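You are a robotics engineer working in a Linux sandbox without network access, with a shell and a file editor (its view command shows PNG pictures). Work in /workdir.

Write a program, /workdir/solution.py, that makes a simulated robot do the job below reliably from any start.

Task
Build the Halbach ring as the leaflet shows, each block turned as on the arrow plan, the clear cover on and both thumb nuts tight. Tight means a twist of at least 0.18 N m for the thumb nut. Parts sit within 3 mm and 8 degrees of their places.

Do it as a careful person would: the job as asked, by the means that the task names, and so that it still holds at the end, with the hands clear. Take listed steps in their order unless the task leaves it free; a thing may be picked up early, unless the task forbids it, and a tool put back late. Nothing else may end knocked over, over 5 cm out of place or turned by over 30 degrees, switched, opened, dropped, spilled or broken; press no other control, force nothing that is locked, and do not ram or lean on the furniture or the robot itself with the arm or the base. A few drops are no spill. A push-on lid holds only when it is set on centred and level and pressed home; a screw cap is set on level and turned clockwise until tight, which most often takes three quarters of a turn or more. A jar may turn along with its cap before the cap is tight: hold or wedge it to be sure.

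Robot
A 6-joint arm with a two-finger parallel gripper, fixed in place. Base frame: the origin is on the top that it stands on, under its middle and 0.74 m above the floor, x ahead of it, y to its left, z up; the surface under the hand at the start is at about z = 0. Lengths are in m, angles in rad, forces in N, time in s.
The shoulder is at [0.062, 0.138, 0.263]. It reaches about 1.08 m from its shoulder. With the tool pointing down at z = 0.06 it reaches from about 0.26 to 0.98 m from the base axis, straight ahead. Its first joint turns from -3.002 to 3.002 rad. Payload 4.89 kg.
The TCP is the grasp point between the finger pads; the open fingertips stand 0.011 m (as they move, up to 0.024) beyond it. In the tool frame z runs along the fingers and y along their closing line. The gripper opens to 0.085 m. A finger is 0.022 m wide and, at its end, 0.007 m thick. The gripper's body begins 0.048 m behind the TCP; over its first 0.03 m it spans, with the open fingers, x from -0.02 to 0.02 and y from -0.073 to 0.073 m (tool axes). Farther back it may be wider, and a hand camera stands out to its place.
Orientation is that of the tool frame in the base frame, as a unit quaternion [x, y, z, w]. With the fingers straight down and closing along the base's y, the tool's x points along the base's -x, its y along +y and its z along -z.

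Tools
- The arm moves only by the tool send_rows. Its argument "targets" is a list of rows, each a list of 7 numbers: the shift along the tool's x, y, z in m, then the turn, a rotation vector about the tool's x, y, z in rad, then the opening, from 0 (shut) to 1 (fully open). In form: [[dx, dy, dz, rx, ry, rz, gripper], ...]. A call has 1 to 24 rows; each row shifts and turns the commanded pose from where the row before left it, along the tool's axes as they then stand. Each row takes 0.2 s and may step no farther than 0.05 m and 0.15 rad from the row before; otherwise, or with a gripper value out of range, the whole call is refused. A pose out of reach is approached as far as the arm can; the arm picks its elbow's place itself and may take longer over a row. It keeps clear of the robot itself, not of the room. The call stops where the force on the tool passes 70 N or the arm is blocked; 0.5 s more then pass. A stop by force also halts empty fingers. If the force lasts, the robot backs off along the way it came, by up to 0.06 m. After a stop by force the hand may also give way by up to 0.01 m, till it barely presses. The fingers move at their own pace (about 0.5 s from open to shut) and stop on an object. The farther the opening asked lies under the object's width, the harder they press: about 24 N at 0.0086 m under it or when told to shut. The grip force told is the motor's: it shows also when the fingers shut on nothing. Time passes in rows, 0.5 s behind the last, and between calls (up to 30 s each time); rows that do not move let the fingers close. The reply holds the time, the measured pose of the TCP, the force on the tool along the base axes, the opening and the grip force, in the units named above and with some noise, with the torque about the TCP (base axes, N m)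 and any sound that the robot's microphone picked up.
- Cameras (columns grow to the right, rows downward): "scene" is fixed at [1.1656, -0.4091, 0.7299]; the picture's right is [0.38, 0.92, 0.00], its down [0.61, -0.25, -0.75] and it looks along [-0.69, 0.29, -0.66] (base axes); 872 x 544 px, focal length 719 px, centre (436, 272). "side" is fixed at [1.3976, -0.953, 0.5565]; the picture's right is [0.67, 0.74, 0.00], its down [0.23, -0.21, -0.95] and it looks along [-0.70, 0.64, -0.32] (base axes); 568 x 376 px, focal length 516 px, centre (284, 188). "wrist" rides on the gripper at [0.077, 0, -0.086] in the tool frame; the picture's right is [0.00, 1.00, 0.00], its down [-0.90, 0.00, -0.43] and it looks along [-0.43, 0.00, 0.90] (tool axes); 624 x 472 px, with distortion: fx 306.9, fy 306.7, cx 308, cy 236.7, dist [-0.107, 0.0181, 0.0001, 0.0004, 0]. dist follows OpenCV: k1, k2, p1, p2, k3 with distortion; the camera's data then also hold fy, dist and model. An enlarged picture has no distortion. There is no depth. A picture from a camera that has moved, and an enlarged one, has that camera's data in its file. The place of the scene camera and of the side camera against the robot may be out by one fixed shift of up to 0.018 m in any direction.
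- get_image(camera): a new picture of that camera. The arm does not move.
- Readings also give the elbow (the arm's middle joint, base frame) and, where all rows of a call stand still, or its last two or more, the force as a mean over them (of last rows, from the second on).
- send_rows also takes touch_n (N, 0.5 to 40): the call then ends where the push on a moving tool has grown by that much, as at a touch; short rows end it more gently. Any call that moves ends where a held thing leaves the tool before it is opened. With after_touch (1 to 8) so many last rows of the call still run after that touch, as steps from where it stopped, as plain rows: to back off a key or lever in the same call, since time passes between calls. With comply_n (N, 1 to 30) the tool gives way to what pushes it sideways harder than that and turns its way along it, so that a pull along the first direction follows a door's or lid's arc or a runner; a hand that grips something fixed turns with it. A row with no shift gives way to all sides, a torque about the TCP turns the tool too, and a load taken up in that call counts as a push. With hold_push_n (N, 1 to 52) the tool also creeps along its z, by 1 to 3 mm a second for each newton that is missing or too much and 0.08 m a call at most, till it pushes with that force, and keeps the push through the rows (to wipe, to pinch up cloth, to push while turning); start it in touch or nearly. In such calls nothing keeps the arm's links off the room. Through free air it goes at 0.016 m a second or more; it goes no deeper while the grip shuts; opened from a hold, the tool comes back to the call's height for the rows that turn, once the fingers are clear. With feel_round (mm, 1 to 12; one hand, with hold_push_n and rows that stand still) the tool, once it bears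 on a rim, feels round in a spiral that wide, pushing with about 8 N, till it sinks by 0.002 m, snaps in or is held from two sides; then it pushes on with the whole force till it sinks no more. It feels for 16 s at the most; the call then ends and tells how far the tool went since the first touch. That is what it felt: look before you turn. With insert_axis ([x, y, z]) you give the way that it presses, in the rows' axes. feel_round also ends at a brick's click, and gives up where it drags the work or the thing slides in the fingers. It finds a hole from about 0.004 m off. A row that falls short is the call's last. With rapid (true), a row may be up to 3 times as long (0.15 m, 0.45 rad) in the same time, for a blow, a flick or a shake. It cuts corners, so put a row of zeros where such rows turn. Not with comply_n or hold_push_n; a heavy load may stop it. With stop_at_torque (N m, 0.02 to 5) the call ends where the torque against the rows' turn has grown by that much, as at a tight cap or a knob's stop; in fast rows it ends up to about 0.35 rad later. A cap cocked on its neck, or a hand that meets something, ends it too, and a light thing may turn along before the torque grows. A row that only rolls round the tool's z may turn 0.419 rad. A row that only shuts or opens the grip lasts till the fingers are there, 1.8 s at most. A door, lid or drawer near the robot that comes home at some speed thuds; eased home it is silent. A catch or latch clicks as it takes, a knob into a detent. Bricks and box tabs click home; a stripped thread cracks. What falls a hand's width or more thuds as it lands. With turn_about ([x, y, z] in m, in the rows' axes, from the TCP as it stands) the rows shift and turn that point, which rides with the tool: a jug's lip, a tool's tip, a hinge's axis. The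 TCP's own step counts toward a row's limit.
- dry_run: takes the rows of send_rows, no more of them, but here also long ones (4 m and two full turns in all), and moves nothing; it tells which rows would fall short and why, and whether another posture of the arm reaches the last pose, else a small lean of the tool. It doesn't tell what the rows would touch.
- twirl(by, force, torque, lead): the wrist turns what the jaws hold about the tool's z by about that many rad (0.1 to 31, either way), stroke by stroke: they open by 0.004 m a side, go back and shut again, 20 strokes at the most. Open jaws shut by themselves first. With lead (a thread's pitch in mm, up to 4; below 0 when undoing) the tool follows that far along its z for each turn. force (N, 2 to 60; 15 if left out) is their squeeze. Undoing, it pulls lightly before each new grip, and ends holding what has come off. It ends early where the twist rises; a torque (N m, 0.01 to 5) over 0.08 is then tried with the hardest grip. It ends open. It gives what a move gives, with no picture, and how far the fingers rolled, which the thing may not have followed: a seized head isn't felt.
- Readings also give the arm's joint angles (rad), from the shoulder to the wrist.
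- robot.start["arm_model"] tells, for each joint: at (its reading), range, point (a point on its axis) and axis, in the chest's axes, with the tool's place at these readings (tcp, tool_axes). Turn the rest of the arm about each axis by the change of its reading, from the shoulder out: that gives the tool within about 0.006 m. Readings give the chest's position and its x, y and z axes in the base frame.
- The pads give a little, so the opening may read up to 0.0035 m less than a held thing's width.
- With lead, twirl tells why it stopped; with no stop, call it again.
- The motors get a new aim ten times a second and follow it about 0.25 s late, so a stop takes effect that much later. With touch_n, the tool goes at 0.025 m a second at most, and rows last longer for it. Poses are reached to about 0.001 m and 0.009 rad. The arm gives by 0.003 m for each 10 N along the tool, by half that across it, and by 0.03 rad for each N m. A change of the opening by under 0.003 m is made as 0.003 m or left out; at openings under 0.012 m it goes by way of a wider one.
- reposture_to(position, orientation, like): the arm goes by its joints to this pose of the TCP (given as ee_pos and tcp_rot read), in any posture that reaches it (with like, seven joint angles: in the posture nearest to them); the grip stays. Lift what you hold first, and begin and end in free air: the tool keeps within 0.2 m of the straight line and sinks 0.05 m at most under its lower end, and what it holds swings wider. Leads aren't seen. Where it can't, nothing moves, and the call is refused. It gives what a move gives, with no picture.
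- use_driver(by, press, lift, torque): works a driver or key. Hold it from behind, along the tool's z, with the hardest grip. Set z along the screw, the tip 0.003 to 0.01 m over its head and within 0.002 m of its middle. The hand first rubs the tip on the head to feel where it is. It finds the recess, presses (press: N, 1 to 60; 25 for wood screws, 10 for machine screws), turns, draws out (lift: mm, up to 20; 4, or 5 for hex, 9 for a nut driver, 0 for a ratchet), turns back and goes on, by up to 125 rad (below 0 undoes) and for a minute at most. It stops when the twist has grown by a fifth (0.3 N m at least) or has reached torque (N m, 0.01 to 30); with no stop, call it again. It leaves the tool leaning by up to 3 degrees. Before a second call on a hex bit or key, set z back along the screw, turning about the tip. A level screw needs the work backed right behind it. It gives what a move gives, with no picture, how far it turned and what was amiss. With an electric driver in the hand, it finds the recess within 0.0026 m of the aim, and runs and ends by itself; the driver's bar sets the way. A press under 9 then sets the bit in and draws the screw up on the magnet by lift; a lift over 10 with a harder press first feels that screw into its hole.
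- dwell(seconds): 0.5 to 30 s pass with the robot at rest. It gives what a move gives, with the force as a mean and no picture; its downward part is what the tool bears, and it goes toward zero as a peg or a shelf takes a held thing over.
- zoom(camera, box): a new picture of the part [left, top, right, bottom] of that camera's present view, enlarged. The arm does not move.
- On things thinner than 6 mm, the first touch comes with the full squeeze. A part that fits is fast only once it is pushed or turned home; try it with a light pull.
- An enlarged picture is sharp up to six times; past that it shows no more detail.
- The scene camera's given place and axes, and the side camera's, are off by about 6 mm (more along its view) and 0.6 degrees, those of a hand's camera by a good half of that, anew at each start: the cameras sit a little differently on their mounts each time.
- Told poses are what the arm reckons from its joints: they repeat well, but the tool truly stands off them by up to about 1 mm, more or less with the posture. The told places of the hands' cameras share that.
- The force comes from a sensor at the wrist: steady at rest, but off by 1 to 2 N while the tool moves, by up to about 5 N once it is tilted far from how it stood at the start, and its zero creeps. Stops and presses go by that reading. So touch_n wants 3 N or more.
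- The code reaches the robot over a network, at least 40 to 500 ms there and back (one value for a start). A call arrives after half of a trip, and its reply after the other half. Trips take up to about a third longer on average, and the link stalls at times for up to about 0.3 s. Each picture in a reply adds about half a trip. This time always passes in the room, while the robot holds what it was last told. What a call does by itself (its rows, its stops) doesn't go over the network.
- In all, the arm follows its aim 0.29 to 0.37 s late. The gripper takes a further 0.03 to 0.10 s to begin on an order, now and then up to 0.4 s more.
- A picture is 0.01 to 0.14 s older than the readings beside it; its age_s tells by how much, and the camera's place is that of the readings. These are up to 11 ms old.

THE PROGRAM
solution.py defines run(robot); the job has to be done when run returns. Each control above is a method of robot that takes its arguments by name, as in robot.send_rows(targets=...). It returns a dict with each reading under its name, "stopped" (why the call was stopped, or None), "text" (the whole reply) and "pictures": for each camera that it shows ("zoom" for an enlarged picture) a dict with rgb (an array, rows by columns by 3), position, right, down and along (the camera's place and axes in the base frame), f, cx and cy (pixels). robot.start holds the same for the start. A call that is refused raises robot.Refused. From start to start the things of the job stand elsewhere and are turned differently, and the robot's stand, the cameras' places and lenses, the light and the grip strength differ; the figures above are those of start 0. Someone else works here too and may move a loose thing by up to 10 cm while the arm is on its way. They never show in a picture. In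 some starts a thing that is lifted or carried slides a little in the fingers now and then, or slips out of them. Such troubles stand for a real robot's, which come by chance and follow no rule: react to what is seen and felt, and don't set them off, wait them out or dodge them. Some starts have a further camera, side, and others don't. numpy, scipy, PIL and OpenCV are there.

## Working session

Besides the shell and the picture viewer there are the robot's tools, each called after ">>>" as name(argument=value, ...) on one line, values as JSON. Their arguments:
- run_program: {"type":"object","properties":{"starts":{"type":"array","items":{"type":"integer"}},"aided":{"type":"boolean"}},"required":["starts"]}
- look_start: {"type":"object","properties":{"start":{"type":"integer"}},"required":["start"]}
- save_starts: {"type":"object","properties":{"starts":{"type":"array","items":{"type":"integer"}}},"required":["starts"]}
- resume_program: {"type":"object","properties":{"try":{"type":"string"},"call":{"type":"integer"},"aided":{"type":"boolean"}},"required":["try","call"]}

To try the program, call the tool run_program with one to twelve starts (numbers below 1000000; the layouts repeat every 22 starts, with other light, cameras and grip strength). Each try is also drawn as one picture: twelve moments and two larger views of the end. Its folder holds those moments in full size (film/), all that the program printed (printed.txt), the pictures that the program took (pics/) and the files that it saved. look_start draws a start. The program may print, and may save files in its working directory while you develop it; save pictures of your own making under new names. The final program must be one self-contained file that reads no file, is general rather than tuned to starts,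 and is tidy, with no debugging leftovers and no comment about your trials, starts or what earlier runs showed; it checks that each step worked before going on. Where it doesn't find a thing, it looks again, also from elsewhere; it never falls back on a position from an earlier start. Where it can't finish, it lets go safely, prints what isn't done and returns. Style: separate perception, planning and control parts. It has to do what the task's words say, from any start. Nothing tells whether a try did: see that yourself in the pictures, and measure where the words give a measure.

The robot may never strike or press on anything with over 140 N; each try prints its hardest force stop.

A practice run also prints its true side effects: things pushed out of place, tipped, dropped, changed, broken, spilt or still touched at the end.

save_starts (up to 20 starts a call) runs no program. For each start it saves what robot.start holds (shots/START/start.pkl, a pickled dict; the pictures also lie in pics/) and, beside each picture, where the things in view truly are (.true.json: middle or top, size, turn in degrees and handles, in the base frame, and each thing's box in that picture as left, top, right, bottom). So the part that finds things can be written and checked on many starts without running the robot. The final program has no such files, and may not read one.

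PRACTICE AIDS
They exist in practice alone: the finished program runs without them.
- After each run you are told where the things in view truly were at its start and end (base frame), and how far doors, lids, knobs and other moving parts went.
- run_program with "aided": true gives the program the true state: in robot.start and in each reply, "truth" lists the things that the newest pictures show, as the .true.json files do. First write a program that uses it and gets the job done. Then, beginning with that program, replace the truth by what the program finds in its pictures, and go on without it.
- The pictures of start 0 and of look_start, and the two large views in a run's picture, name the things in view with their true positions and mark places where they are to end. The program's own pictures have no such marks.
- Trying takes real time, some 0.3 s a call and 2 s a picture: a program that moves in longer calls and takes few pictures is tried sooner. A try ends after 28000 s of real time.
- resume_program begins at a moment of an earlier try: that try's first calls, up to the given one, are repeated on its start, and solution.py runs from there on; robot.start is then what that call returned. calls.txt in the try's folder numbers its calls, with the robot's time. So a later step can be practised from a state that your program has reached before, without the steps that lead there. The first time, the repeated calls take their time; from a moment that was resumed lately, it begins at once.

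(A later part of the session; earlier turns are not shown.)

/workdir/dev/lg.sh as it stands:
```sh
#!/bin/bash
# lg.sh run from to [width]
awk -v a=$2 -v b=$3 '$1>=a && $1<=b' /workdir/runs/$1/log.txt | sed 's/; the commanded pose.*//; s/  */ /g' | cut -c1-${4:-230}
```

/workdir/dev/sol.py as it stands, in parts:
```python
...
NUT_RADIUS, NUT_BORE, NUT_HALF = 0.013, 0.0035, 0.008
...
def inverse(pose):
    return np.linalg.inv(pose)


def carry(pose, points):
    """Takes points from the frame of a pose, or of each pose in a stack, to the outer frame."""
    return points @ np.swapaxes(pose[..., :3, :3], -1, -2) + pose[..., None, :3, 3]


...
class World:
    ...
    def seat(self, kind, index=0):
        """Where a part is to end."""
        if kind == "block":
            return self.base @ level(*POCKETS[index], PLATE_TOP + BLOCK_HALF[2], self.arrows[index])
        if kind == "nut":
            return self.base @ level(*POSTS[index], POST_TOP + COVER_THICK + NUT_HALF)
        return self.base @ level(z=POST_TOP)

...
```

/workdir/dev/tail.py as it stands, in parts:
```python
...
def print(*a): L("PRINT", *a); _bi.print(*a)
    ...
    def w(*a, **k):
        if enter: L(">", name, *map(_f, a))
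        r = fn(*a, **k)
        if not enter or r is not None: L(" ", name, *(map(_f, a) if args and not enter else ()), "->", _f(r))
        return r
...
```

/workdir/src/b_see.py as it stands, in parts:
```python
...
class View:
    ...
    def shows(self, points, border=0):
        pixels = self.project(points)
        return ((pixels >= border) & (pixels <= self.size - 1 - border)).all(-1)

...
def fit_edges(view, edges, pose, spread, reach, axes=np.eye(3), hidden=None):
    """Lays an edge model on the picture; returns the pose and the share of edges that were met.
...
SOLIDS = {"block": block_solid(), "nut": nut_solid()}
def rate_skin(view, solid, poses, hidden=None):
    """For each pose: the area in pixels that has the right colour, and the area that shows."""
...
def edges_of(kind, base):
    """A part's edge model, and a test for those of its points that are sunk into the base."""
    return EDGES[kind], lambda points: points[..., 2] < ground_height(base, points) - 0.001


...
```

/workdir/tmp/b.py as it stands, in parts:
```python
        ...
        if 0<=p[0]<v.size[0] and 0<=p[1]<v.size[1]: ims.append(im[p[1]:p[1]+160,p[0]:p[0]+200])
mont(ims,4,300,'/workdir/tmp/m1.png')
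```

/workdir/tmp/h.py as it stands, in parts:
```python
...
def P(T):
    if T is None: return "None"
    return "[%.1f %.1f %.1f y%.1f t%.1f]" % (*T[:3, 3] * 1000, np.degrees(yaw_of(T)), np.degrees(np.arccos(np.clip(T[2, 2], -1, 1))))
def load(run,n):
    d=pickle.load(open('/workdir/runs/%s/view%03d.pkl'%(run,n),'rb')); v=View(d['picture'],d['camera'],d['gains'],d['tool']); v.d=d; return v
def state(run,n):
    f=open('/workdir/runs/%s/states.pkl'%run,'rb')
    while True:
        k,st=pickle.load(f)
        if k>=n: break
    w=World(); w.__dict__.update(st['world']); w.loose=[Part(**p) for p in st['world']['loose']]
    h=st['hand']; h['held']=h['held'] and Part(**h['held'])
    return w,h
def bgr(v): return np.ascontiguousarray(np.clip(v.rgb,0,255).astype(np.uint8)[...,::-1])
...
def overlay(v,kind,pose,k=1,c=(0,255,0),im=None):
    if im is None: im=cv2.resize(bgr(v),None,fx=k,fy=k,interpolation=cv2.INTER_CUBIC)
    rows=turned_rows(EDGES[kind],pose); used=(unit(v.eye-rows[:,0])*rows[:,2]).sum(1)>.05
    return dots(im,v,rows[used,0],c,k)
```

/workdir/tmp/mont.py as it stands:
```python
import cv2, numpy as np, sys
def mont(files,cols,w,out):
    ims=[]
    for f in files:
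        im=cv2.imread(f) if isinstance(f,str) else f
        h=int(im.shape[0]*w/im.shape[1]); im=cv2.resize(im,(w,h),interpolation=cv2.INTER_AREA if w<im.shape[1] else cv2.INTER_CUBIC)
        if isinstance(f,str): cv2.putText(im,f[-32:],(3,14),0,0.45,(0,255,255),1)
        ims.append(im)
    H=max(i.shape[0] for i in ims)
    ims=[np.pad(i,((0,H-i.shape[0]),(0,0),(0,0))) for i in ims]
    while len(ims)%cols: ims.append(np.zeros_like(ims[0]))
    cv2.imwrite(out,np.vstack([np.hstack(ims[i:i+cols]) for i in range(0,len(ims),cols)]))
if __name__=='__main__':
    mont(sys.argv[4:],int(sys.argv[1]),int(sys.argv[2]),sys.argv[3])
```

>>> run_program(starts=[2,3,4,5,6,7,8,9], aided=true)

```text
start 2: the program ran to its end; ended at 819 s after 518 calls; force stops 0; side effects: none; picture: runs/018_start2/film.png
truly, at the start (base frame, m): ring base middle [0.27, -0.504, 0.029], turned -90.0 degrees; arrow block middle [-0.001, -0.368, 0.016], turned -86.0 degrees; arrow block middle [0.18, -0.126, 0.016], turned 51.0 degrees; arrow block middle [0.232, -0.263, 0.016], turned 136.0 degrees; arrow block middle [0.346, -0.311, 0.016], turned -17.0 degrees; arrow block middle [0.076, -0.468, 0.016], turned 164.0 degrees; arrow block middle [0.366, -0.247, 0.016], turned 61.0 degrees; arrow block middle [0.081, -0.29, 0.016], turned 76.0 degrees; arrow block middle [0.233, -0.191, 0.016], turned 170.0 degrees; clear cover middle [0.209, -0.779, 0.014], turned 3.0 degrees; thumb nut middle [0.114, -0.658, 0.008], turned 124.0 degrees; thumb nut middle [0.084, -0.516, 0.008], turned -86.0 degrees; arrow plan middle [0.504, -0.232, 0.133], turned -90.0 degrees
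truly, at the end (base frame, m): ring base middle [0.27, -0.504, 0.029], turned -90.0 degrees; arrow block middle [0.224, -0.504, 0.03], turned -90.0 degrees; arrow block middle [0.28, -0.448, 0.03], turned 90.0 degrees; arrow block middle [0.319, -0.544, 0.03], turned 180.0 degrees; arrow block middle [0.335, -0.505, 0.03], turned -90.0 degrees; arrow block middle [0.24, -0.464, 0.03], turned 180.0 degrees; arrow block middle [0.24, -0.544, 0.03], turned 0.0 degrees; arrow block middle [0.32, -0.465, 0.03], turned -1.0 degrees; arrow block middle [0.28, -0.56, 0.03], turned 90.0 degrees; clear cover middle [0.28, -0.505, 0.06], turned 90.0 degrees; thumb nut middle [0.28, -0.598, 0.059], turned 107.0 degrees; thumb nut middle [0.28, -0.41, 0.059], turned -62.0 degrees; leaflet middle [0.502, -0.69, 0.133], turned -92.0 degrees; arrow plan middle [0.504, -0.232, 0.133], turned -90.0 degrees
Setback: the block slipped out of the fingers.
Setback: the block slipped out of the fingers.
Setback: the nut is not seen in its seat.
Setback: the nut is not seen in its seat.
Setback: the nut is not seen in its seat.
Setback: the nut is not seen in its seat.
Setback: the nut is not seen in its seat.
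Setback: the nut is not seen in its seat.
Setback: the nut is not seen in its seat.
Giving up: the nut is not seen in its seat.
Not done: 1 nut(s) still to be fitted.
JUDGE blocks ok 8/8 worst [1.4 1. ] cover [1.0] nuts [(0.0, 0.059), (0.0, 0.059)]

start 3: the program ran to its end; ended at 490 s after 302 calls; force stops 0; side effects: none; picture: runs/018_start3/film.png
truly, at the start (base frame, m): ring base middle [0.436, 0.228, 0.029], turned 117.0 degrees; arrow block middle [0.707, 0.205, 0.016], turned -26.0 degrees; arrow block middle [0.581, 0.319, 0.016], turned -23.0 degrees; arrow block middle [0.671, 0.282, 0.016], turned -15.0 degrees; arrow block middle [0.537, 0.539, 0.016], turned -97.0 degrees; arrow block middle [0.71, 0.348, 0.016], turned 119.0 degrees; arrow block middle [0.613, 0.054, 0.016], turned 99.0 degrees; arrow block middle [0.758, 0.188, 0.016], turned 95.0 degrees; arrow block middle [0.789, 0.421, 0.016], turned -124.0 degrees; clear cover middle [0.337, -0.078, 0.014], turned -45.0 degrees; thumb nut middle [0.29, -0.212, 0.008], turned 109.0 degrees; thumb nut middle [0.237, 0.086, 0.008], turned 89.0 degrees; arrow plan middle [0.831, 0.068, 0.133], turned -139.0 degrees; leaflet middle [0.55, -0.244, 0.133], turned -133.0 degrees
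truly, at the end (base frame, m): ring base middle [0.435, 0.228, 0.029], turned 117.0 degrees; arrow block middle [0.409, 0.17, 0.03], turned -153.0 degrees; arrow block middle [0.452, 0.174, 0.03], turned -63.0 degrees; arrow block middle [0.373, 0.241, 0.03], turned 27.0 degrees; arrow block middle [0.401, 0.274, 0.03], turned -63.0 degrees; arrow block middle [0.443, 0.277, 0.03], turned -153.0 degrees; arrow block middle [0.476, 0.249, 0.03], turned 117.0 degrees; arrow block middle [0.376, 0.198, 0.03], turned 117.0 degrees; arrow block middle [0.479, 0.206, 0.03], turned 27.0 degrees; clear cover middle [0.427, 0.224, 0.06], turned -63.0 degrees; thumb nut middle [0.469, 0.14, 0.059], turned -128.0 degrees; thumb nut middle [0.384, 0.307, 0.059], turned 27.0 degrees
Setback: the block slipped out of the fingers.
The ring is built and both nuts are tight.
JUDGE blocks ok 8/8 worst [0.7 0. ] cover [1.1] nuts [(0.4, 0.059), (0.6, 0.059)]

start 4: the program ran to its end; ended at 574 s after 339 calls; force stops 0; side effects: none; picture: runs/018_start4/film.png
truly, at the start (base frame, m): ring base middle [0.511, 0.13, 0.029], turned -141.0 degrees; arrow block middle [0.692, 0.32, 0.016], turned -151.0 degrees; arrow block middle [0.628, 0.336, 0.016], turned 166.0 degrees; arrow block middle [0.459, 0.316, 0.016], turned 93.0 degrees; arrow block middle [0.679, 0.26, 0.016], turned -171.0 degrees; arrow block middle [0.473, 0.395, 0.016], turned -127.0 degrees; arrow block middle [0.758, 0.368, 0.016], turned 163.0 degrees; arrow block middle [0.403, 0.013, 0.016], turned -177.0 degrees; arrow block middle [0.718, 0.409, 0.016], turned 103.0 degrees; clear cover middle [0.349, -0.093, 0.014], turned -43.0 degrees; thumb nut middle [0.211, -0.135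, 0.008], turned -92.0 degrees; thumb nut middle [0.337, 0.187, 0.008], turned 31.0 degrees
truly, at the end (base frame, m): ring base middle [0.511, 0.129, 0.029], turned -141.0 degrees; arrow block middle [0.462, 0.128, 0.03], turned -51.0 degrees; arrow block middle [0.511, 0.066, 0.03], turned 129.0 degrees; arrow block middle [0.523, 0.177, 0.03], turned 129.0 degrees; arrow block middle [0.482, 0.165, 0.03], turned -141.0 degrees; arrow block middle [0.573, 0.116, 0.03], turned -51.0 degrees; arrow block middle [0.474, 0.087, 0.03], turned 38.0 degrees; arrow block middle [0.553, 0.079, 0.03], turned -141.0 degrees; arrow block middle [0.561, 0.156, 0.03], turned 39.0 degrees; clear cover middle [0.518, 0.122, 0.06], turned 39.0 degrees; thumb nut middle [0.591, 0.181, 0.059], turned 15.0 degrees; thumb nut middle [0.444, 0.063, 0.059], turned 161.0 degrees; arrow plan middle [0.872, 0.119, 0.133], turned -155.0 degrees; leaflet middle [0.525, -0.262, 0.133], turned -134.0 degrees
solution.py:2003: RuntimeWarning: invalid value encountered in arccos
  _np(self, view, *a, **k); L("  map", " ".join("%s(%.0f,%.0f%s)" % (p.kind[0], *p.pose[:2, 3] * 1000, "" if p.pose[2, 2] > .95 and p.pose[2, 3] < .02 else ",z%.0f,t%.0f" % (p.pose[2, 3] * 1000, np.degrees(np.arccos(p.pose[2, 2])))) for p in self.world.loose))
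Setback: there is no way to grasp the nut at [ 0.41 -0.04].
The ring is built and both nuts are tight.
JUDGE blocks ok 8/8 worst [1.4 1. ] cover [1.0] nuts [(0.9, 0.059), (1.0, 0.059)]

start 5: the program ran to its end; ended at 527 s after 373 calls; force stops 0; side effects: none; picture: runs/018_start5/film.png
truly, at the start (base frame, m): ring base middle [0.477, -0.149, 0.029], turned 15.0 degrees; arrow block middle [0.671, -0.292, 0.016], turned -180.0 degrees; arrow block middle [0.741, -0.142, 0.016], turned -108.0 degrees; arrow block middle [0.68, -0.159, 0.016], turned 39.0 degrees; arrow block middle [0.431, -0.382, 0.016], turned -58.0 degrees; arrow block middle [0.64, -0.36, 0.016], turned 133.0 degrees; arrow block middle [0.482, -0.308, 0.016], turned -37.0 degrees; arrow block middle [0.693, -0.217, 0.016], turned -1.0 degrees; arrow block middle [0.848, -0.375, 0.016], turned -94.0 degrees; clear cover middle [0.183, -0.299, 0.014], turned -86.0 degrees; thumb nut middle [0.264, -0.115, 0.008], turned 145.0 degrees; thumb nut middle [0.331, -0.332, 0.008], turned 27.0 degrees; leaflet middle [0.221, -0.555, 0.133], turned 177.0 degrees
truly, at the end (base frame, m): ring base middle [0.476, -0.148, 0.029], turned 16.0 degrees; arrow block middle [0.522, -0.166, 0.03], turned 106.0 degrees; arrow block middle [0.425, -0.111, 0.03], turned 105.0 degrees; arrow block middle [0.458, -0.085, 0.03], turned 16.0 degrees; arrow block middle [0.446, -0.187, 0.03], turned -75.0 degrees; arrow block middle [0.528, -0.124, 0.03], turned -164.0 degrees; arrow block middle [0.489, -0.192, 0.03], turned 15.0 degrees; arrow block middle [0.501, -0.09, 0.03], turned -74.0 degrees; arrow block middle [0.42, -0.154, 0.03], turned -164.0 degrees; clear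 cover middle [0.474, -0.139, 0.06], turned 16.0 degrees; thumb nut middle [0.264, -0.115, 0.008], turned 145.0 degrees; thumb nut middle [0.564, -0.113, 0.059], turned 54.0 degrees
Setback: the nut is not seen in its seat.
Setback: the nut is not seen in its seat.
Setback: the nut is not seen in its seat.
Setback: the nut is not seen in its seat.
Setback: the nut is not seen in its seat.
Setback: the nut is not seen in its seat.
Setback: the nut is not seen in its seat.
Giving up: the nut is not seen in its seat.
Not done: 2 nut(s) still to be fitted.
JUDGE blocks ok 8/8 worst [1.4 1. ] cover [1.0] nuts [(138.4, 0.008), (0.7, 0.059)]

start 6: the program ran to its end; ended at 471 s after 293 calls; force stops 0; side effects: none; picture: runs/018_start6/film.png
truly, at the start (base frame, m): ring base middle [0.457, -0.291, 0.029], turned 82.0 degrees; arrow block middle [0.615, -0.315, 0.016], turned -96.0 degrees; arrow block middle [0.681, -0.191, 0.016], turned -78.0 degrees; arrow block middle [0.751, -0.222, 0.016], turned 156.0 degrees; arrow block middle [0.82, -0.382, 0.016], turned -96.0 degrees; arrow block middle [0.448, -0.105, 0.016], turned -171.0 degrees; arrow block middle [0.661, -0.357, 0.016], turned -71.0 degrees; arrow block middle [0.607, -0.15, 0.016], turned -77.0 degrees; arrow block middle [0.625, -0.071, 0.016], turned -53.0 degrees; clear cover middle [0.217, -0.256, 0.014], turned -92.0 degrees; thumb nut middle [0.394, -0.076, 0.008], turned -161.0 degrees; thumb nut middle [0.08, -0.398, 0.008], turned 128.0 degrees; arrow plan middle [0.736, -0.539, 0.133], turned -177.0 degrees; leaflet middle [0.244, -0.547, 0.133], turned 179.0 degrees
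truly, at the end (base frame, m): ring base middle [0.457, -0.291, 0.029], turned 82.0 degrees; arrow block middle [0.455, -0.234, 0.03], turned -98.0 degrees; arrow block middle [0.413, -0.245, 0.03], turned -8.0 degrees; arrow block middle [0.503, -0.297, 0.03], turned 82.0 degrees; arrow block middle [0.392, -0.282, 0.03], turned 83.0 degrees; arrow block middle [0.402, -0.324, 0.03], turned 172.0 degrees; arrow block middle [0.481, -0.334, 0.03], turned -7.0 degrees; arrow block middle [0.491, -0.255, 0.03], turned 172.0 degrees; arrow block middle [0.44, -0.345, 0.03], turned -98.0 degrees; clear cover middle [0.448, -0.289, 0.06], turned -98.0 degrees; thumb nut middle [0.46, -0.196, 0.059], turned 32.0 degrees; thumb nut middle [0.435, -0.383, 0.059], turned -158.0 degrees; leaflet middle [0.244, -0.547, 0.133], turned 179.0 degrees; arrow plan middle [0.736, -0.539, 0.133], turned -177.0 degrees
Setback: the fingers closed to 0.010 m, which is not the block's width.
The ring is built and both nuts are tight.
JUDGE blocks ok 8/8 worst [1.2 1. ] cover [1.1] nuts [(0.6, 0.059), (1.0, 0.059)]

start 7: the program ran to its end; ended at 502 s after 299 calls; force stops 0; side effects: none; picture: runs/018_start7/film.png
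truly, at the start (base frame, m): ring base middle [0.488, -0.204, 0.029], turned -174.0 degrees; arrow block middle [0.751, -0.162, 0.016], turned -25.0 degrees; arrow block middle [0.899, -0.068, 0.016], turned -20.0 degrees; arrow block middle [0.734, -0.241, 0.016], turned 132.0 degrees; arrow block middle [0.732, -0.011, 0.016], turned 117.0 degrees; arrow block middle [0.665, -0.33, 0.016], turned 82.0 degrees; arrow block middle [0.69, -0.282, 0.016], turned -53.0 degrees; arrow block middle [0.803, -0.087, 0.016], turned -166.0 degrees; arrow block middle [0.644, -0.22, 0.016], turned 102.0 degrees; clear cover middle [0.27, -0.255, 0.014], turned -90.0 degrees; thumb nut middle [0.134, -0.231, 0.008], turned 25.0 degrees; thumb nut middle [0.103, -0.302, 0.008], turned 172.0 degrees
truly, at the end (base frame, m): ring base middle [0.487, -0.204, 0.029], turned -174.0 degrees; arrow block middle [0.445, -0.178, 0.03], turned -85.0 degrees; arrow block middle [0.544, -0.208, 0.03], turned 6.0 degrees; arrow block middle [0.482, -0.157, 0.03], turned -174.0 degrees; arrow block middle [0.493, -0.269, 0.03], turned -174.0 degrees; arrow block middle [0.523, -0.17, 0.03], turned 96.0 degrees; arrow block middle [0.532, -0.248, 0.03], turned -84.0 degrees; arrow block middle [0.432, -0.219, 0.03], turned 5.0 degrees; arrow block middle [0.453, -0.257, 0.03], turned 96.0 degrees; clear cover middle [0.488, -0.213, 0.06], turned 6.0 degrees; thumb nut middle [0.582, -0.204, 0.059], turned 76.0 degrees; thumb nut middle [0.394, -0.223, 0.059], turned -92.0 degrees; leaflet middle [0.301, -0.504, 0.133], turned 177.0 degrees; arrow plan middle [0.759, -0.501, 0.133], turned 173.0 degrees
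The ring is built and both nuts are tight.
JUDGE blocks ok 8/8 worst [1.3 1. ] cover [0.9] nuts [(0.5, 0.059), (1.0, 0.059)]

start 8: the program ran to its end; ended at 1626 s after 1121 calls; force stops 0; side effects: none; picture: runs/018_start8/film.png
truly, at the start (base frame, m): ring base middle [0.538, -0.163, 0.029], turned 172.0 degrees; arrow block middle [0.78, 0.048, 0.016], turned -100.0 degrees; arrow block middle [0.527, 0.025, 0.016], turned -70.0 degrees; arrow block middle [0.652, 0.091, 0.016], turned 62.0 degrees; arrow block middle [0.394, -0.312, 0.016], turned -131.0 degrees; arrow block middle [0.541, -0.323, 0.016], turned -68.0 degrees; arrow block middle [0.861, -0.11, 0.016], turned 81.0 degrees; arrow block middle [0.699, -0.164, 0.016], turned 69.0 degrees; arrow block middle [0.754, -0.122, 0.016], turned 56.0 degrees; clear cover middle [0.288, -0.152, 0.014], turned -69.0 degrees; thumb nut middle [0.145, -0.23, 0.008], turned -143.0 degrees; thumb nut middle [0.078, -0.283, 0.008], turned 134.0 degrees; arrow plan middle [0.811, -0.44, 0.133], turned -177.0 degrees; leaflet middle [0.321, -0.471, 0.133], turned -179.0 degrees
truly, at the end (base frame, m): ring base middle [0.538, -0.163, 0.029], turned 172.0 degrees; arrow block middle [0.78, 0.048, 0.016], turned -100.0 degrees; arrow block middle [0.527, 0.025, 0.016], turned -70.0 degrees; arrow block middle [0.652, 0.091, 0.016], turned 62.0 degrees; arrow block middle [0.57, -0.218, 0.03], turned -98.0 degrees; arrow block middle [0.387, -0.294, 0.016], turned -90.0 degrees; arrow block middle [0.861, -0.11, 0.016], turned 81.0 degrees; arrow block middle [0.699, -0.164, 0.016], turned 69.0 degrees; arrow block middle [0.754, -0.122, 0.016], turned 56.0 degrees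; clear cover middle [0.288, -0.152, 0.014], turned -69.0 degrees; thumb nut middle [0.145, -0.23, 0.008], turned -143.0 degrees; thumb nut middle [0.078, -0.283, 0.008], turned 134.0 degrees; leaflet middle [0.321, -0.471, 0.133], turned -179.0 degrees
Setback: no block could be taken.
Setback: no block could be taken.
Setback: no block could be taken.
Setback: no block could be taken.
Setback: no block could be taken.
Setback: no block could be taken.
Setback: no block could be taken.
Giving up: no block could be taken.
Not done: 7 block(s), 1 cover(s), 2 nut(s) still to be fitted.
JUDGE blocks ok 1/8 worst [278.4 178. ] cover [253.7] nuts [(310.9, 0.008), (389.1, 0.008)]

start 9: the program ran to its end; ended at 491 s after 307 calls; force stops 0; side effects: none; picture: runs/018_start9/film.png
truly, at the start (base frame, m): ring base middle [0.488, 0.092, 0.029], turned -136.0 degrees; arrow block middle [0.671, 0.144, 0.016], turned -86.0 degrees; arrow block middle [0.632, 0.255, 0.016], turned 104.0 degrees; arrow block middle [0.672, 0.291, 0.016], turned 102.0 degrees; arrow block middle [0.714, 0.268, 0.016], turned -70.0 degrees; arrow block middle [0.466, 0.283, 0.016], turned 86.0 degrees; arrow block middle [0.537, 0.254, 0.016], turned -19.0 degrees; arrow block middle [0.416, 0.229, 0.016], turned 106.0 degrees; arrow block middle [0.578, 0.399, 0.016], turned -124.0 degrees; clear cover middle [0.344, -0.085, 0.014], turned -44.0 degrees; thumb nut middle [0.174, -0.139, 0.008], turned 176.0 degrees; thumb nut middle [0.253, -0.163, 0.008], turned 129.0 degrees; leaflet middle [0.506, -0.268, 0.133], turned -135.0 degrees; arrow plan middle [0.85, 0.074, 0.133], turned -137.0 degrees
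truly, at the end (base frame, m): ring base middle [0.487, 0.092, 0.029], turned -136.0 degrees; arrow block middle [0.55, 0.084, 0.03], turned -46.0 degrees; arrow block middle [0.535, 0.124, 0.03], turned 44.0 degrees; arrow block middle [0.454, 0.046, 0.03], turned 44.0 degrees; arrow block middle [0.533, 0.044, 0.03], turned -136.0 degrees; arrow block middle [0.493, 0.028, 0.03], turned 134.0 degrees; arrow block middle [0.439, 0.086, 0.03], turned -46.0 degrees; arrow block middle [0.495, 0.141, 0.03], turned 134.0 degrees; arrow block middle [0.456, 0.125, 0.03], turned -136.0 degrees; clear cover middle [0.494, 0.085, 0.06], turned 44.0 degrees; thumb nut middle [0.562, 0.15, 0.059], turned -96.0 degrees; thumb nut middle [0.427, 0.02, 0.059], turned 144.0 degrees; leaflet middle [0.506, -0.268, 0.133], turned -135.0 degrees; arrow plan middle [0.85, 0.074, 0.133], turned -137.0 degrees
Setback: the fingers closed to 0.010 m, which is not the block's width.
The ring is built and both nuts are tight.
JUDGE blocks ok 8/8 worst [1.1 0. ] cover [0.2] nuts [(0.4, 0.059), (0.8, 0.059)]
```

```bash
cd /workdir; grep -h "measure_seated  nut" runs/018_start{2,5}/log.txt | sed 's/  */ /g' | cut -c1-170 | awk 'NR<=4 || NR==17 || NR==18'; dev/lg.sh 018_start8 38 72 | grep -v "send_rows\|zoom\|dry \|base fit"; grep -B7 "PRINT.*slipped" runs/018_start{2,3}/log.txt -h | sed 's/  */ /g' | cut -c1-260
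```

```text
301 495 31 measure_seated nut [280.3 -410.4 59.0 y-90.3 t0.0] [279.8 -504.4 0.0 y-90.3 t0.0] -> ([280.9 -410.2 57.5 y-90.3 t2.8] True)
361 615 32 measure_seated nut [279.2 -598.2 59.0 y-90.3 t0.0] [279.7 -504.2 0.0 y-90.3 t0.0] -> ([279.4 -598.4 58.9 y-90.3 t0.8] False)
364 617 33 measure_seated nut [279.2 -598.4 59.0 y-90.3 t0.0] [279.7 -504.4 0.0 y-90.3 t0.0] -> ([279.4 -598.4 59.1 y-90.3 t1.4] False)
386 648 33 measure_seated nut [279.1 -598.3 59.0 y-90.3 t0.0] [279.6 -504.3 0.0 y-90.3 t0.0] -> ([279.3 -597.8 59.5 y-90.3 t0.9] False)
219 347 18 measure_seated nut [563.7 -113.9 59.0 y15.6 t0.0] [473.2 -139.2 0.0 y15.6 t0.0] -> ([563.9 -113.7 59.0 y15.6 t0.8] False)
241 376 18 measure_seated nut [563.7 -113.9 59.0 y15.6 t0.0] [473.2 -139.2 0.0 y15.6 t0.0] -> ([564.0 -113.5 58.9 y15.6 t0.6] False)
 39 71 14 map n(146,-229) b(653,93) b(781,45) b(862,-109) b(756,-122) c(287,-152) b(701,-163) b(527,26) n(83,-282) c(513,-199,z46,t0) b(542,-324)
 39 71 14 measure_loose block[541.6 -323.6 16.0 y23.6 t0.0] [536.7 -173.2 0.0 y171.9 t0.0] -> (block[541.4 -323.2 16.0 y21.4 t0.0] 0.9881)
 39 71 15 choose_grasp block[541.4 -323.2 16.0 y21.4 t0.0] -> (grasp[541.5 -323.3 29.9 y111.4 t169.7]SHIFT[0.0 0.0 16.0 y0.0 t0.0] n5)
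 42 77 15 > set_down [0.0 0.0 16.0 y0.0 t0.0]
 44 80 15 measure_held block[-2.3 0.0 13.7 y90.0 t169.7] -> ([-3.2 0.0 13.4 y89.6 t168.5] 0.7738)
 49 86 16 map n(146,-229) b(653,93) b(781,45) b(862,-109) b(756,-122) c(287,-152) b(701,-163) b(527,26) n(83,-282) c(513,-199,z46,t0) b(541,-323)
 49 86 16 measure_loose block[541.2 -322.5 16.0 y13.6 t0.0] [536.7 -173.2 0.0 y171.9 t0.0] -> (block[541.2 -322.2 16.0 y14.6 t0.0] 0.9643)
 49 86 16 set_down -> block[541.2 -322.2 16.0 y14.6 t0.0]
 49 86 17 choose_grasp block[541.2 -322.2 16.0 y14.6 t0.0] -> (grasp[541.2 -322.3 29.9 y104.6 t169.7]SHIFT[0.0 0.0 16.0 y0.0 t0.0] n5)
 52 92 17 > set_down [0.0 0.0 16.0 y0.0 t0.0]
 54 94 17 measure_held block[-2.3 0.0 13.7 y90.0 t169.7] -> ([-3.1 0.0 14.5 y89.9 t168.4] 0.8095)
 59 100 17 map n(146,-229) b(653,93) b(781,45) b(862,-109) b(756,-122) c(287,-152) b(701,-163) b(527,26) n(83,-282) c(513,-199,z46,t0) b(541,-321)
 59 100 17 measure_loose block[540.8 -321.5 16.0 y16.4 t0.0] [536.7 -173.2 0.0 y171.9 t0.0] -> (block[540.9 -321.6 16.0 y14.7 t0.0] 0.9524)
 59 100 17 set_down -> block[540.9 -321.6 16.0 y14.7 t0.0]
 59 100 18 choose_grasp block[540.9 -321.6 16.0 y14.7 t0.0] -> (grasp[541.0 -321.7 29.9 y104.7 t169.7]SHIFT[0.0 0.0 16.0 y0.0 t0.0] ([544.4 -334.7 105.0 y104.7 t169.7] [544.4 -334.7 105.0 y104.7 t169.7] [544.4 -334.7 103.7 y104.7 
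 62 106 18 > set_down [0.0 0.0 16.0 y0.0 t0.0]
 64 109 18 measure_held block[-2.3 -0.0 13.7 y90.0 t169.7] -> ([-4.1 -0.3 13.9 y90.3 t168.5] 0.75)
 69 114 18 map n(146,-229) b(653,93) b(781,45) b(862,-109) b(756,-122) c(287,-152) b(701,-163) b(527,26) n(83,-282) c(513,-199,z46,t0) b(541,-320)
 69 114 18 measure_loose block[541.0 -320.3 16.0 y13.6 t0.0] [536.7 -173.2 0.0 y171.9 t0.0] -> (block[541.1 -320.0 16.0 y15.0 t0.0] 0.9762)
 69 114 18 set_down -> block[541.1 -320.0 16.0 y15.0 t0.0]
 69 114 19 choose_grasp block[541.1 -320.0 16.0 y15.0 t0.0] -> (grasp[541.1 -320.1 29.9 y105.0 t169.7]SHIFT[0.0 0.0 16.0 y0.0 t0.0] n5)
 72 120 19 > set_down [0.0 0.0 16.0 y0.0 t0.0]
 23 46 11 map b(-2,-366) b(75,-467) b(180,-124) b(233,-189) n(84,-515) n(114,-658) b(81,-289) c(207,-780) b(232,-262) b(346,-311) b(365,-246)
 23 46 11 measure_loose block[346.0 -310.9 16.0 y70.7 t0.0] [279.7 -504.4 0.0 y-90.2 t0.0] -> (block[345.9 -311.2 16.0 y73.0 t0.0] 1)
 23 46 11 choose_grasp block[345.9 -311.2 16.0 y73.0 t0.0] -> (grasp[345.9 -311.2 43.3 y-107.0 t180.0] ([345.9 -311.2 118.3 y-107.0 t180.0]))
 24 48 11 send_rows 2 [ 346. -310.8 71.5] q7 -2.42 F [0.3, 0.1, 0.2] Tz 0.03 gap 0.034 0.1 
 25 51 11 send_rows 8 {'touch_n': 4.0} [ 346.4 -311.3 43.2] q7 -2.42 F [0.2, 0.2, 0.1] Tz 0.01 gap 0.034 0.0 
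 26 52 11 send_rows 1 [ 346.4 -311.3 43.4] q7 -2.42 F [0.0, -0.2, 1.1] Tz 0.01 gap 0.02 31.3 
 27 54 11 send_rows 7 [ 339.7 -346.6 107. ] q7 -2.54 F [0.3, -0.6, -0.1] Tz 0.0 gap 0.0101 0.0 stopped in row 5: the held thing left the tool; the commanded pose is now the measured one 
 27 54 11 PRINT Setback: the block slipped out of the fingers.
--
150 243 24 map n(114,-658) c(207,-780) b(-1,-367) n(85,-516) b(180,-125) b(282,-266)
150 243 24 measure_loose block[282.2 -265.9 16.0 y-88.6 t0.0] [279.4 -504.5 0.0 y-90.2 t0.0] -> (block[281.8 -265.7 16.0 y-89.9 t0.0] 0.9881)
150 243 24 choose_grasp block[281.8 -265.7 16.0 y-89.9 t0.0] -> (grasp[281.8 -265.7 43.3 y-179.9 t180.0] ([281.8 -265.7 118.3 y-179.9 t180.0]))
151 245 24 send_rows 2 [ 281.4 -265.5 71.7] q7 -1.27 F [0.0, -0.9, 0.9] Tz 0.0 gap 0.034 0.2 
152 247 24 send_rows 8 {'touch_n': 4.0} [ 281.8 -265.1 42.8] q7 -1.27 F [0.1, 0.5, 0.4] Tz 0.01 gap 0.034 0.1 
153 249 24 send_rows 1 [ 281.8 -265.1 42.9] q7 -1.27 F [0.0, 0.2, 0.6] Tz 0.0 gap 0.02 31.8 
154 251 24 send_rows 17 [ 280.3 -411.7 129.7] q7 -0.60 F [-0.8, 0.2, 0.2] Tz -0.01 gap 0.0095 0.1 stopped in row 10: the held thing left the tool; the commanded pose is now the measured on heard: thud 
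154 251 24 PRINT Setback: the block slipped out of the fingers.
--
130 192 17 map c(336,-76) n(238,88) n(289,-212) b(789,422)
130 192 17 measure_loose block[789.2 421.7 16.0 y-32.9 t0.0] [426.8 224.5 0.0 y116.7 t0.0] -> (block[788.9 421.5 16.0 y-33.9 t0.0] 0.875)
130 192 17 choose_grasp block[788.9 421.5 16.0 y-33.9 t0.0] -> (grasp[788.9 421.5 43.3 y-33.9 t180.0] ([790.3 421.3 118.3 y-41.6 t180.0] [788.9 421.5 118.3 y-33.9 t180.0]))
131 194 17 send_rows 3 [789.4 421.5 70.9] q7 -2.19 F [0.0, 0.4, 0.1] Tz -0.02 gap 0.0339 0.1 
132 196 17 send_rows 7 {'touch_n': 4.0} [789.6 421.6 43. ] q7 -2.19 F [-0.1, 0.1, 0.9] Tz -0.01 gap 0.0336 0.1 
133 197 17 send_rows 1 [789.7 421.7 43.3] q7 -2.19 F [0.3, 0.5, 1.2] Tz 0.01 gap 0.0199 37.2 
134 202 17 send_rows 24 [575.3 273.3 109.9] q7 0.23 F [0.7, 0.8, -0.1] Tz -0.01 gap 0.0095 0.0 stopped in row 22: the held thing left the tool; the commanded pose is now the measured on 
134 202 17 PRINT Setback: the block slipped out of the fingers.
```

```bash
cd /workdir/tmp; cat > a.py <<'EOF'
from h import *
ims=[]
for run,n,idx in (('018_start2',361,1),('018_start5',219,1),('018_start2',301,0)):
    v=load(run,n); w,h=state(run,n); seat=w.seat('nut',idx)
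    if not v.shows(seat[:3,3]): seat=w.seat('nut',1-idx)
    edges,buried=edges_of('nut',w.base); pose,share=fit_edges(v,edges,seat,(.001,.001,.003,.03,.03,0),.002)
    print(share, rate_skin(v,SOLIDS['nut'],pose,lambda p:carry(inverse(pose),p)[...,2]<NUT_HALF-1e-4))
    ims.append(overlay(v,'nut',pose))
v=load('018_start8',39); w,h=state('018_start8',39); im=bgr(v)
for p in w.loose:
    if p.kind=='cover': print(P(p.pose),p.range); overlay(v,'cover',p.pose,im=im)
ims.append(im)
mont(ims,2,624,'/workdir/tmp/m1.png')
EOF
python a.py; grep -n " map " ../runs/018_start8/log.txt | head -6 | cut -c1-220
```

```text
0.5578947368421052 (np.float64(14529.213248162789), np.float64(24933.685708676476))
0.5729166666666666 (np.float64(10586.110003631358), np.float64(22491.099116359364))
0.8876404494382022 (np.float64(37937.0414590198), np.float64(37937.0414590198))
[286.7 -152.3 0.0 y111.4 t0.0] 0.4660203075989389
[513.0 -198.7 46.0 y35.2 t0.0] 0.22975919295963962
78: 21    38    8   map b(863,-109) b(393,-312) b(542,-323) b(755,-122) b(702,-162) b(782,50) b(527,27) b(652,93) n(146,-229) c(288,-152)
79: 21    38   10   map b(863,-109) b(393,-312) b(542,-323) b(755,-122) b(702,-162) n(146,-229) c(288,-152) b(527,25) b(653,93) b(781,45)
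80: 21    38   11   map b(393,-312) b(542,-323) n(146,-229) b(527,25) b(653,93) b(781,45) b(862,-109) b(756,-122) b(701,-164) c(287,-152)
81: 21    38   12   map b(393,-312) b(542,-323) n(146,-229) b(653,93) b(781,45) b(862,-109) b(756,-122) c(287,-152) b(701,-163) b(527,26) n(83,-282)
86: 23    46   12   map b(542,-323) n(146,-229) b(653,93) b(781,45) b(862,-109) b(756,-122) c(287,-152) b(701,-163) b(527,26) n(83,-282) b(394,-312)
112: 37    66   13   map n(146,-229) b(653,93) b(781,45) b(862,-109) b(756,-122) c(287,-152) b(701,-163) b(527,26) n(83,-282) b(542,-323) c(513,-199,z46,t0)
```

View /workdir/tmp/m1.png

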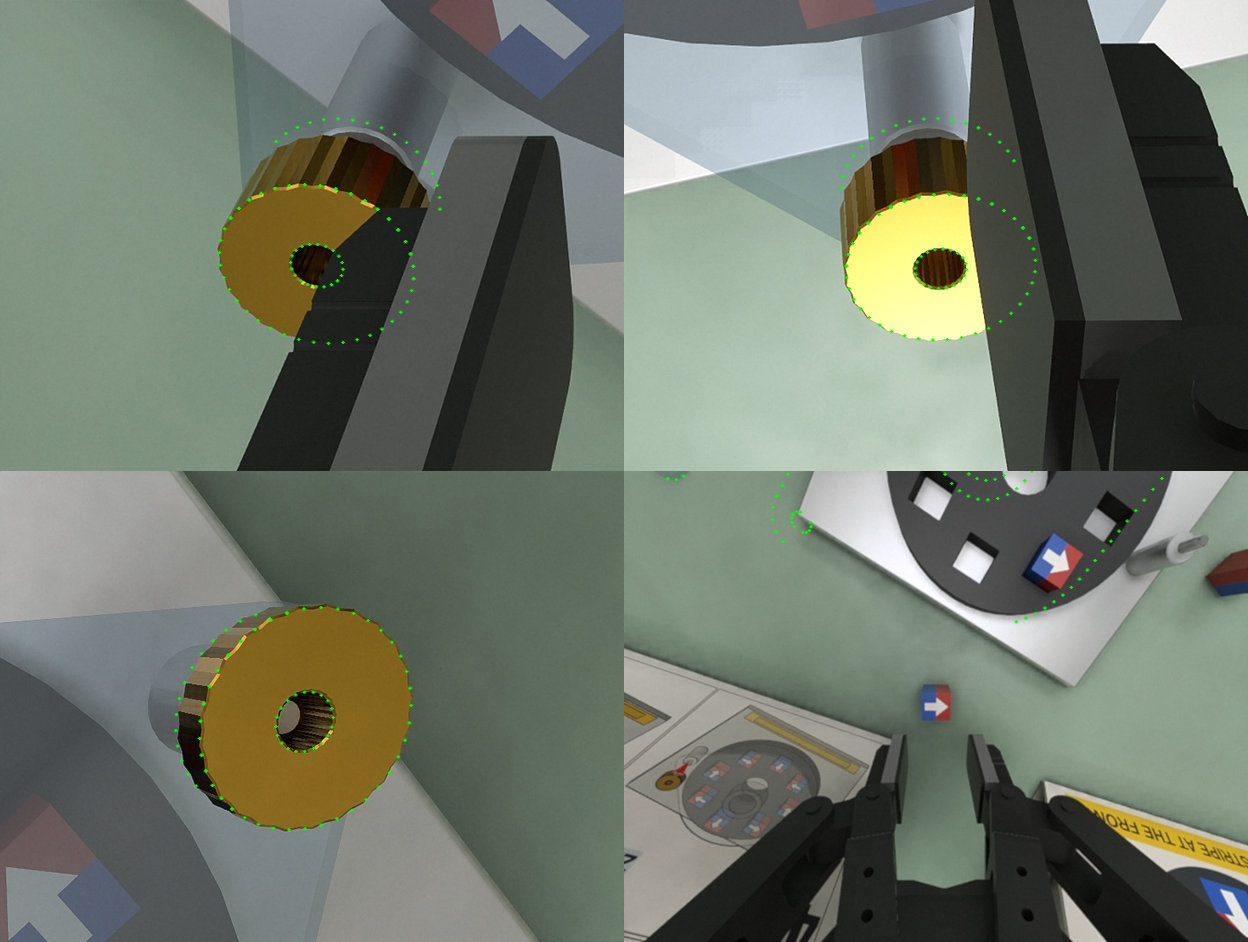

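```bash
cd /workdir; ls; wc -l src/*.py; cat src/a_head.py
```

```text
dev
pics
runs
shots
solution.py
src
start0
tmp
  181 src/a_head.py
  620 src/b_see.py
  436 src/c_plan.py
  724 src/d_control.py
 1961 total
"""Builds the Halbach ring: eight arrow blocks, the clear cover and two thumb nuts.

The file has four parts: measures and geometry, perception, planning and control.
Poses are 4 x 4 matrices in the robot's base frame; lengths are in metres.
"""
import itertools
from dataclasses import dataclass
from functools import cached_property

import cv2
import numpy as np
from scipy.optimize import least_squares
from scipy.spatial import Delaunay
from scipy.spatial.transform import Rotation

# ======================================================================================
# Measures and geometry
# ======================================================================================

PART_COUNTS = {"block": 8, "cover": 1, "nut": 2}
TIGHT_TORQUE = 0.18

# The ring base. Its frame lies on the table under the ring, with y away from the stripe.
PLATE_MIDDLE, PLATE_HALF, PLATE_TOP = (0.0, -0.010), (0.112, 0.098), 0.014
STRIPE_MIDDLE, STRIPE_HALF = (0.0, -0.0953), (0.100, 0.0095)
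RING_RADIUS, RING_BORE, RING_TOP = 0.080, 0.016, 0.030
POCKET_ANGLES = np.arange(8) * np.pi / 4
POCKETS = 0.056 * np.c_[np.cos(POCKET_ANGLES), np.sin(POCKET_ANGLES)]
POCKET_HALF = 0.0105
POSTS = np.array([[-0.094, 0.0], [0.094, 0.0]])
POST_RADIUS, POST_TOP, STUD_TOP = 0.008, 0.046, 0.058

# A block's and a nut's frame lie in their middle; a block's arrow points along its x.
BLOCK_HALF = np.array([0.010, 0.010, 0.016])
ARROW = np.array([[8, 0], [0, 6.6], [0, 2.7], [-8, 2.7], [-8, -2.7], [0, -2.7], [0, -6.6]]) / 1000
NUT_RADIUS, NUT_BORE, NUT_HALF = 0.013, 0.0035, 0.008
THREAD_PITCH, NUT_TRAVEL = 0.001, 0.005

# The cover's frame lies in the middle of its underside, with its holes on x.
COVER_RADIUS, COVER_EAR, COVER_HOLE, COVER_THICK = 0.075, 0.014, 0.004, 0.005
HUB_RADIUS, HUB_BORE, HUB_TOP = 0.022, 0.015, 0.028

# A board's frame lies in the middle of its foot, with x to the reader's right.
BOARD_SLOPE, BOARD_LENGTH = np.radians(60), 0.303
PLAN_HALF, LEAFLET_HALF = 0.150, 0.210
PLAN_DISC, PLAN_DISC_RADIUS, PLAN_SQUARE_RADIUS = (0.0, 0.152), 0.116, 0.0845
PLAN_STRIPE_MIDDLE, PLAN_STRIPE_HALF = (0.0, 0.019), (0.1325, 0.0125)

X, Y, Z = np.eye(3)


def rigid(shift=(0, 0, 0), turn=(0, 0, 0)):
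    """Pose or stack of poses from shifts and rotation vectors."""
    shift, turn = np.broadcast_arrays(np.asarray(shift, float), np.asarray(turn, float))
    out = np.zeros(shift.shape[:-1] + (4, 4))
    out[..., :3, :3] = Rotation.from_rotvec(turn.reshape(-1, 3).copy()).as_matrix().reshape(*shift.shape, 3)
    out[..., :3, 3] = shift
    out[..., 3, 3] = 1
    return out


def level(x=0.0, y=0.0, z=0.0, yaw=0.0):
    """Pose or stack of poses that are turned about the vertical only."""
    x, y, z, yaw = np.broadcast_arrays(x, y, z, yaw)
    return rigid(np.stack([x, y, z], -1), yaw[..., None] * Z)


def frame(x_axis, y_axis, z_axis, origin):
    out = np.eye(4)
    out[:3] = np.column_stack([x_axis, y_axis, z_axis, origin])
    return out


def inverse(pose):
    return np.linalg.inv(pose)


def carry(pose, points):
    """Takes points from the frame of a pose, or of each pose in a stack, to the outer frame."""
    return points @ np.swapaxes(pose[..., :3, :3], -1, -2) + pose[..., None, :3, 3]


def nudged(pose, change, axes=np.eye(3)):
    """Shifts and turns a pose about its own origin; the changes are given along the axes."""
    change = np.asarray(change, float)
    out = rigid(turn=change[..., 3:] @ axes.T) @ pose
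    out[..., :3, 3] = pose[:3, 3] + change[..., :3] @ axes.T
    return out


def raised(pose, height):
    return level(z=height) @ pose


def yaw_of(pose):
    return np.arctan2(pose[1, 0], pose[0, 0])


def tilt_of(pose):
    """Angle between a pose's z axis and the vertical, up or down."""
    return np.arccos(np.clip(abs(pose[..., 2, 2]), 0, 1))


def turn_of(pose):
    return Rotation.from_matrix(pose[:3, :3]).as_rotvec()


def apart(first, second):
    """Distance and angle between two poses."""
    step = inverse(first) @ second
    return np.linalg.norm(step[:3, 3]), np.linalg.norm(turn_of(step))


def across(first, second):
    """Horizontal distance between two poses."""
    return np.linalg.norm(first[..., :2, 3] - second[..., :2, 3], axis=-1)


def wrapped(angle):
    return (angle + np.pi) % (2 * np.pi) - np.pi


def unit(vectors):
    return vectors / np.maximum(np.linalg.norm(vectors, axis=-1, keepdims=True), 1e-12)


def grid(*axes):
    return np.array(list(itertools.product(*axes)), float)


def circle(middle, radius, z=0.0, count=32):
    angles = (np.arange(count) + 0.5) * 2 * np.pi / count
    return np.c_[middle[0] + radius * np.cos(angles), middle[1] + radius * np.sin(angles), np.full(count, z)]


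def rectangle(middle, half, z=0.0):
    corners = np.array([[-1, -1], [1, -1], [1, 1], [-1, 1]]) * half + middle
    return np.c_[corners, np.full(4, z)]


def patch(middle, half, z=0.0, counts=(8, 8)):
    """Points spread evenly over a rectangle."""
    spans = [m + h * ((2 * np.arange(n) + 1) / n - 1) for m, h, n in zip(middle, half, counts)]
    return grid(*spans, [z])


def cover_outline(count=48):
    """Points round the cover's underside and the outward direction at each."""
    side = np.arccos((COVER_RADIUS - COVER_EAR) / POSTS[1, 0])
    ear = np.linspace(-side, side, 12)
    belly = np.linspace(side, np.pi - side, 24)
    half = np.r_[POSTS[1] + COVER_EAR * np.c_[np.cos(ear), np.sin(ear)], COVER_RADIUS * np.c_[np.cos(belly), np.sin(belly)]]
    loop = np.r_[half, -half, half[:1]]
    run = np.r_[0, np.cumsum(np.linalg.norm(np.diff(loop, axis=0), axis=1))]
    at = np.arange(count) * run[-1] / count
    points = np.c_[np.interp(at, run, loop[:, 0]), np.interp(at, run, loop[:, 1]), np.zeros(count)]
    return points, np.cross(unit(np.roll(points, -1, 0) - np.roll(points, 1, 0)), Z)


def board_face(board):
    """Frame on a board's printed face: x across, y up the slope, z out of the paper."""
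    return board @ rigid(turn=BOARD_SLOPE * X)


def ground_height(base, points):
    """Height of the table, the plate or the ring under each point."""
    if base is None:
        return np.zeros(points.shape[:-1])
    local = (points - base[:3, 3]) @ base[:3, :2]
    on_plate = (abs(local - PLATE_MIDDLE) < PLATE_HALF).all(-1)
    return np.where(np.linalg.norm(local, axis=-1) < RING_RADIUS, RING_TOP, on_plate * PLATE_TOP)


@dataclass(eq=False)
class Part:
    """A block, nut or cover that was seen; `range` is how far away the camera was."""
    kind: str
    pose: np.ndarray
    range: float = 0.0
```

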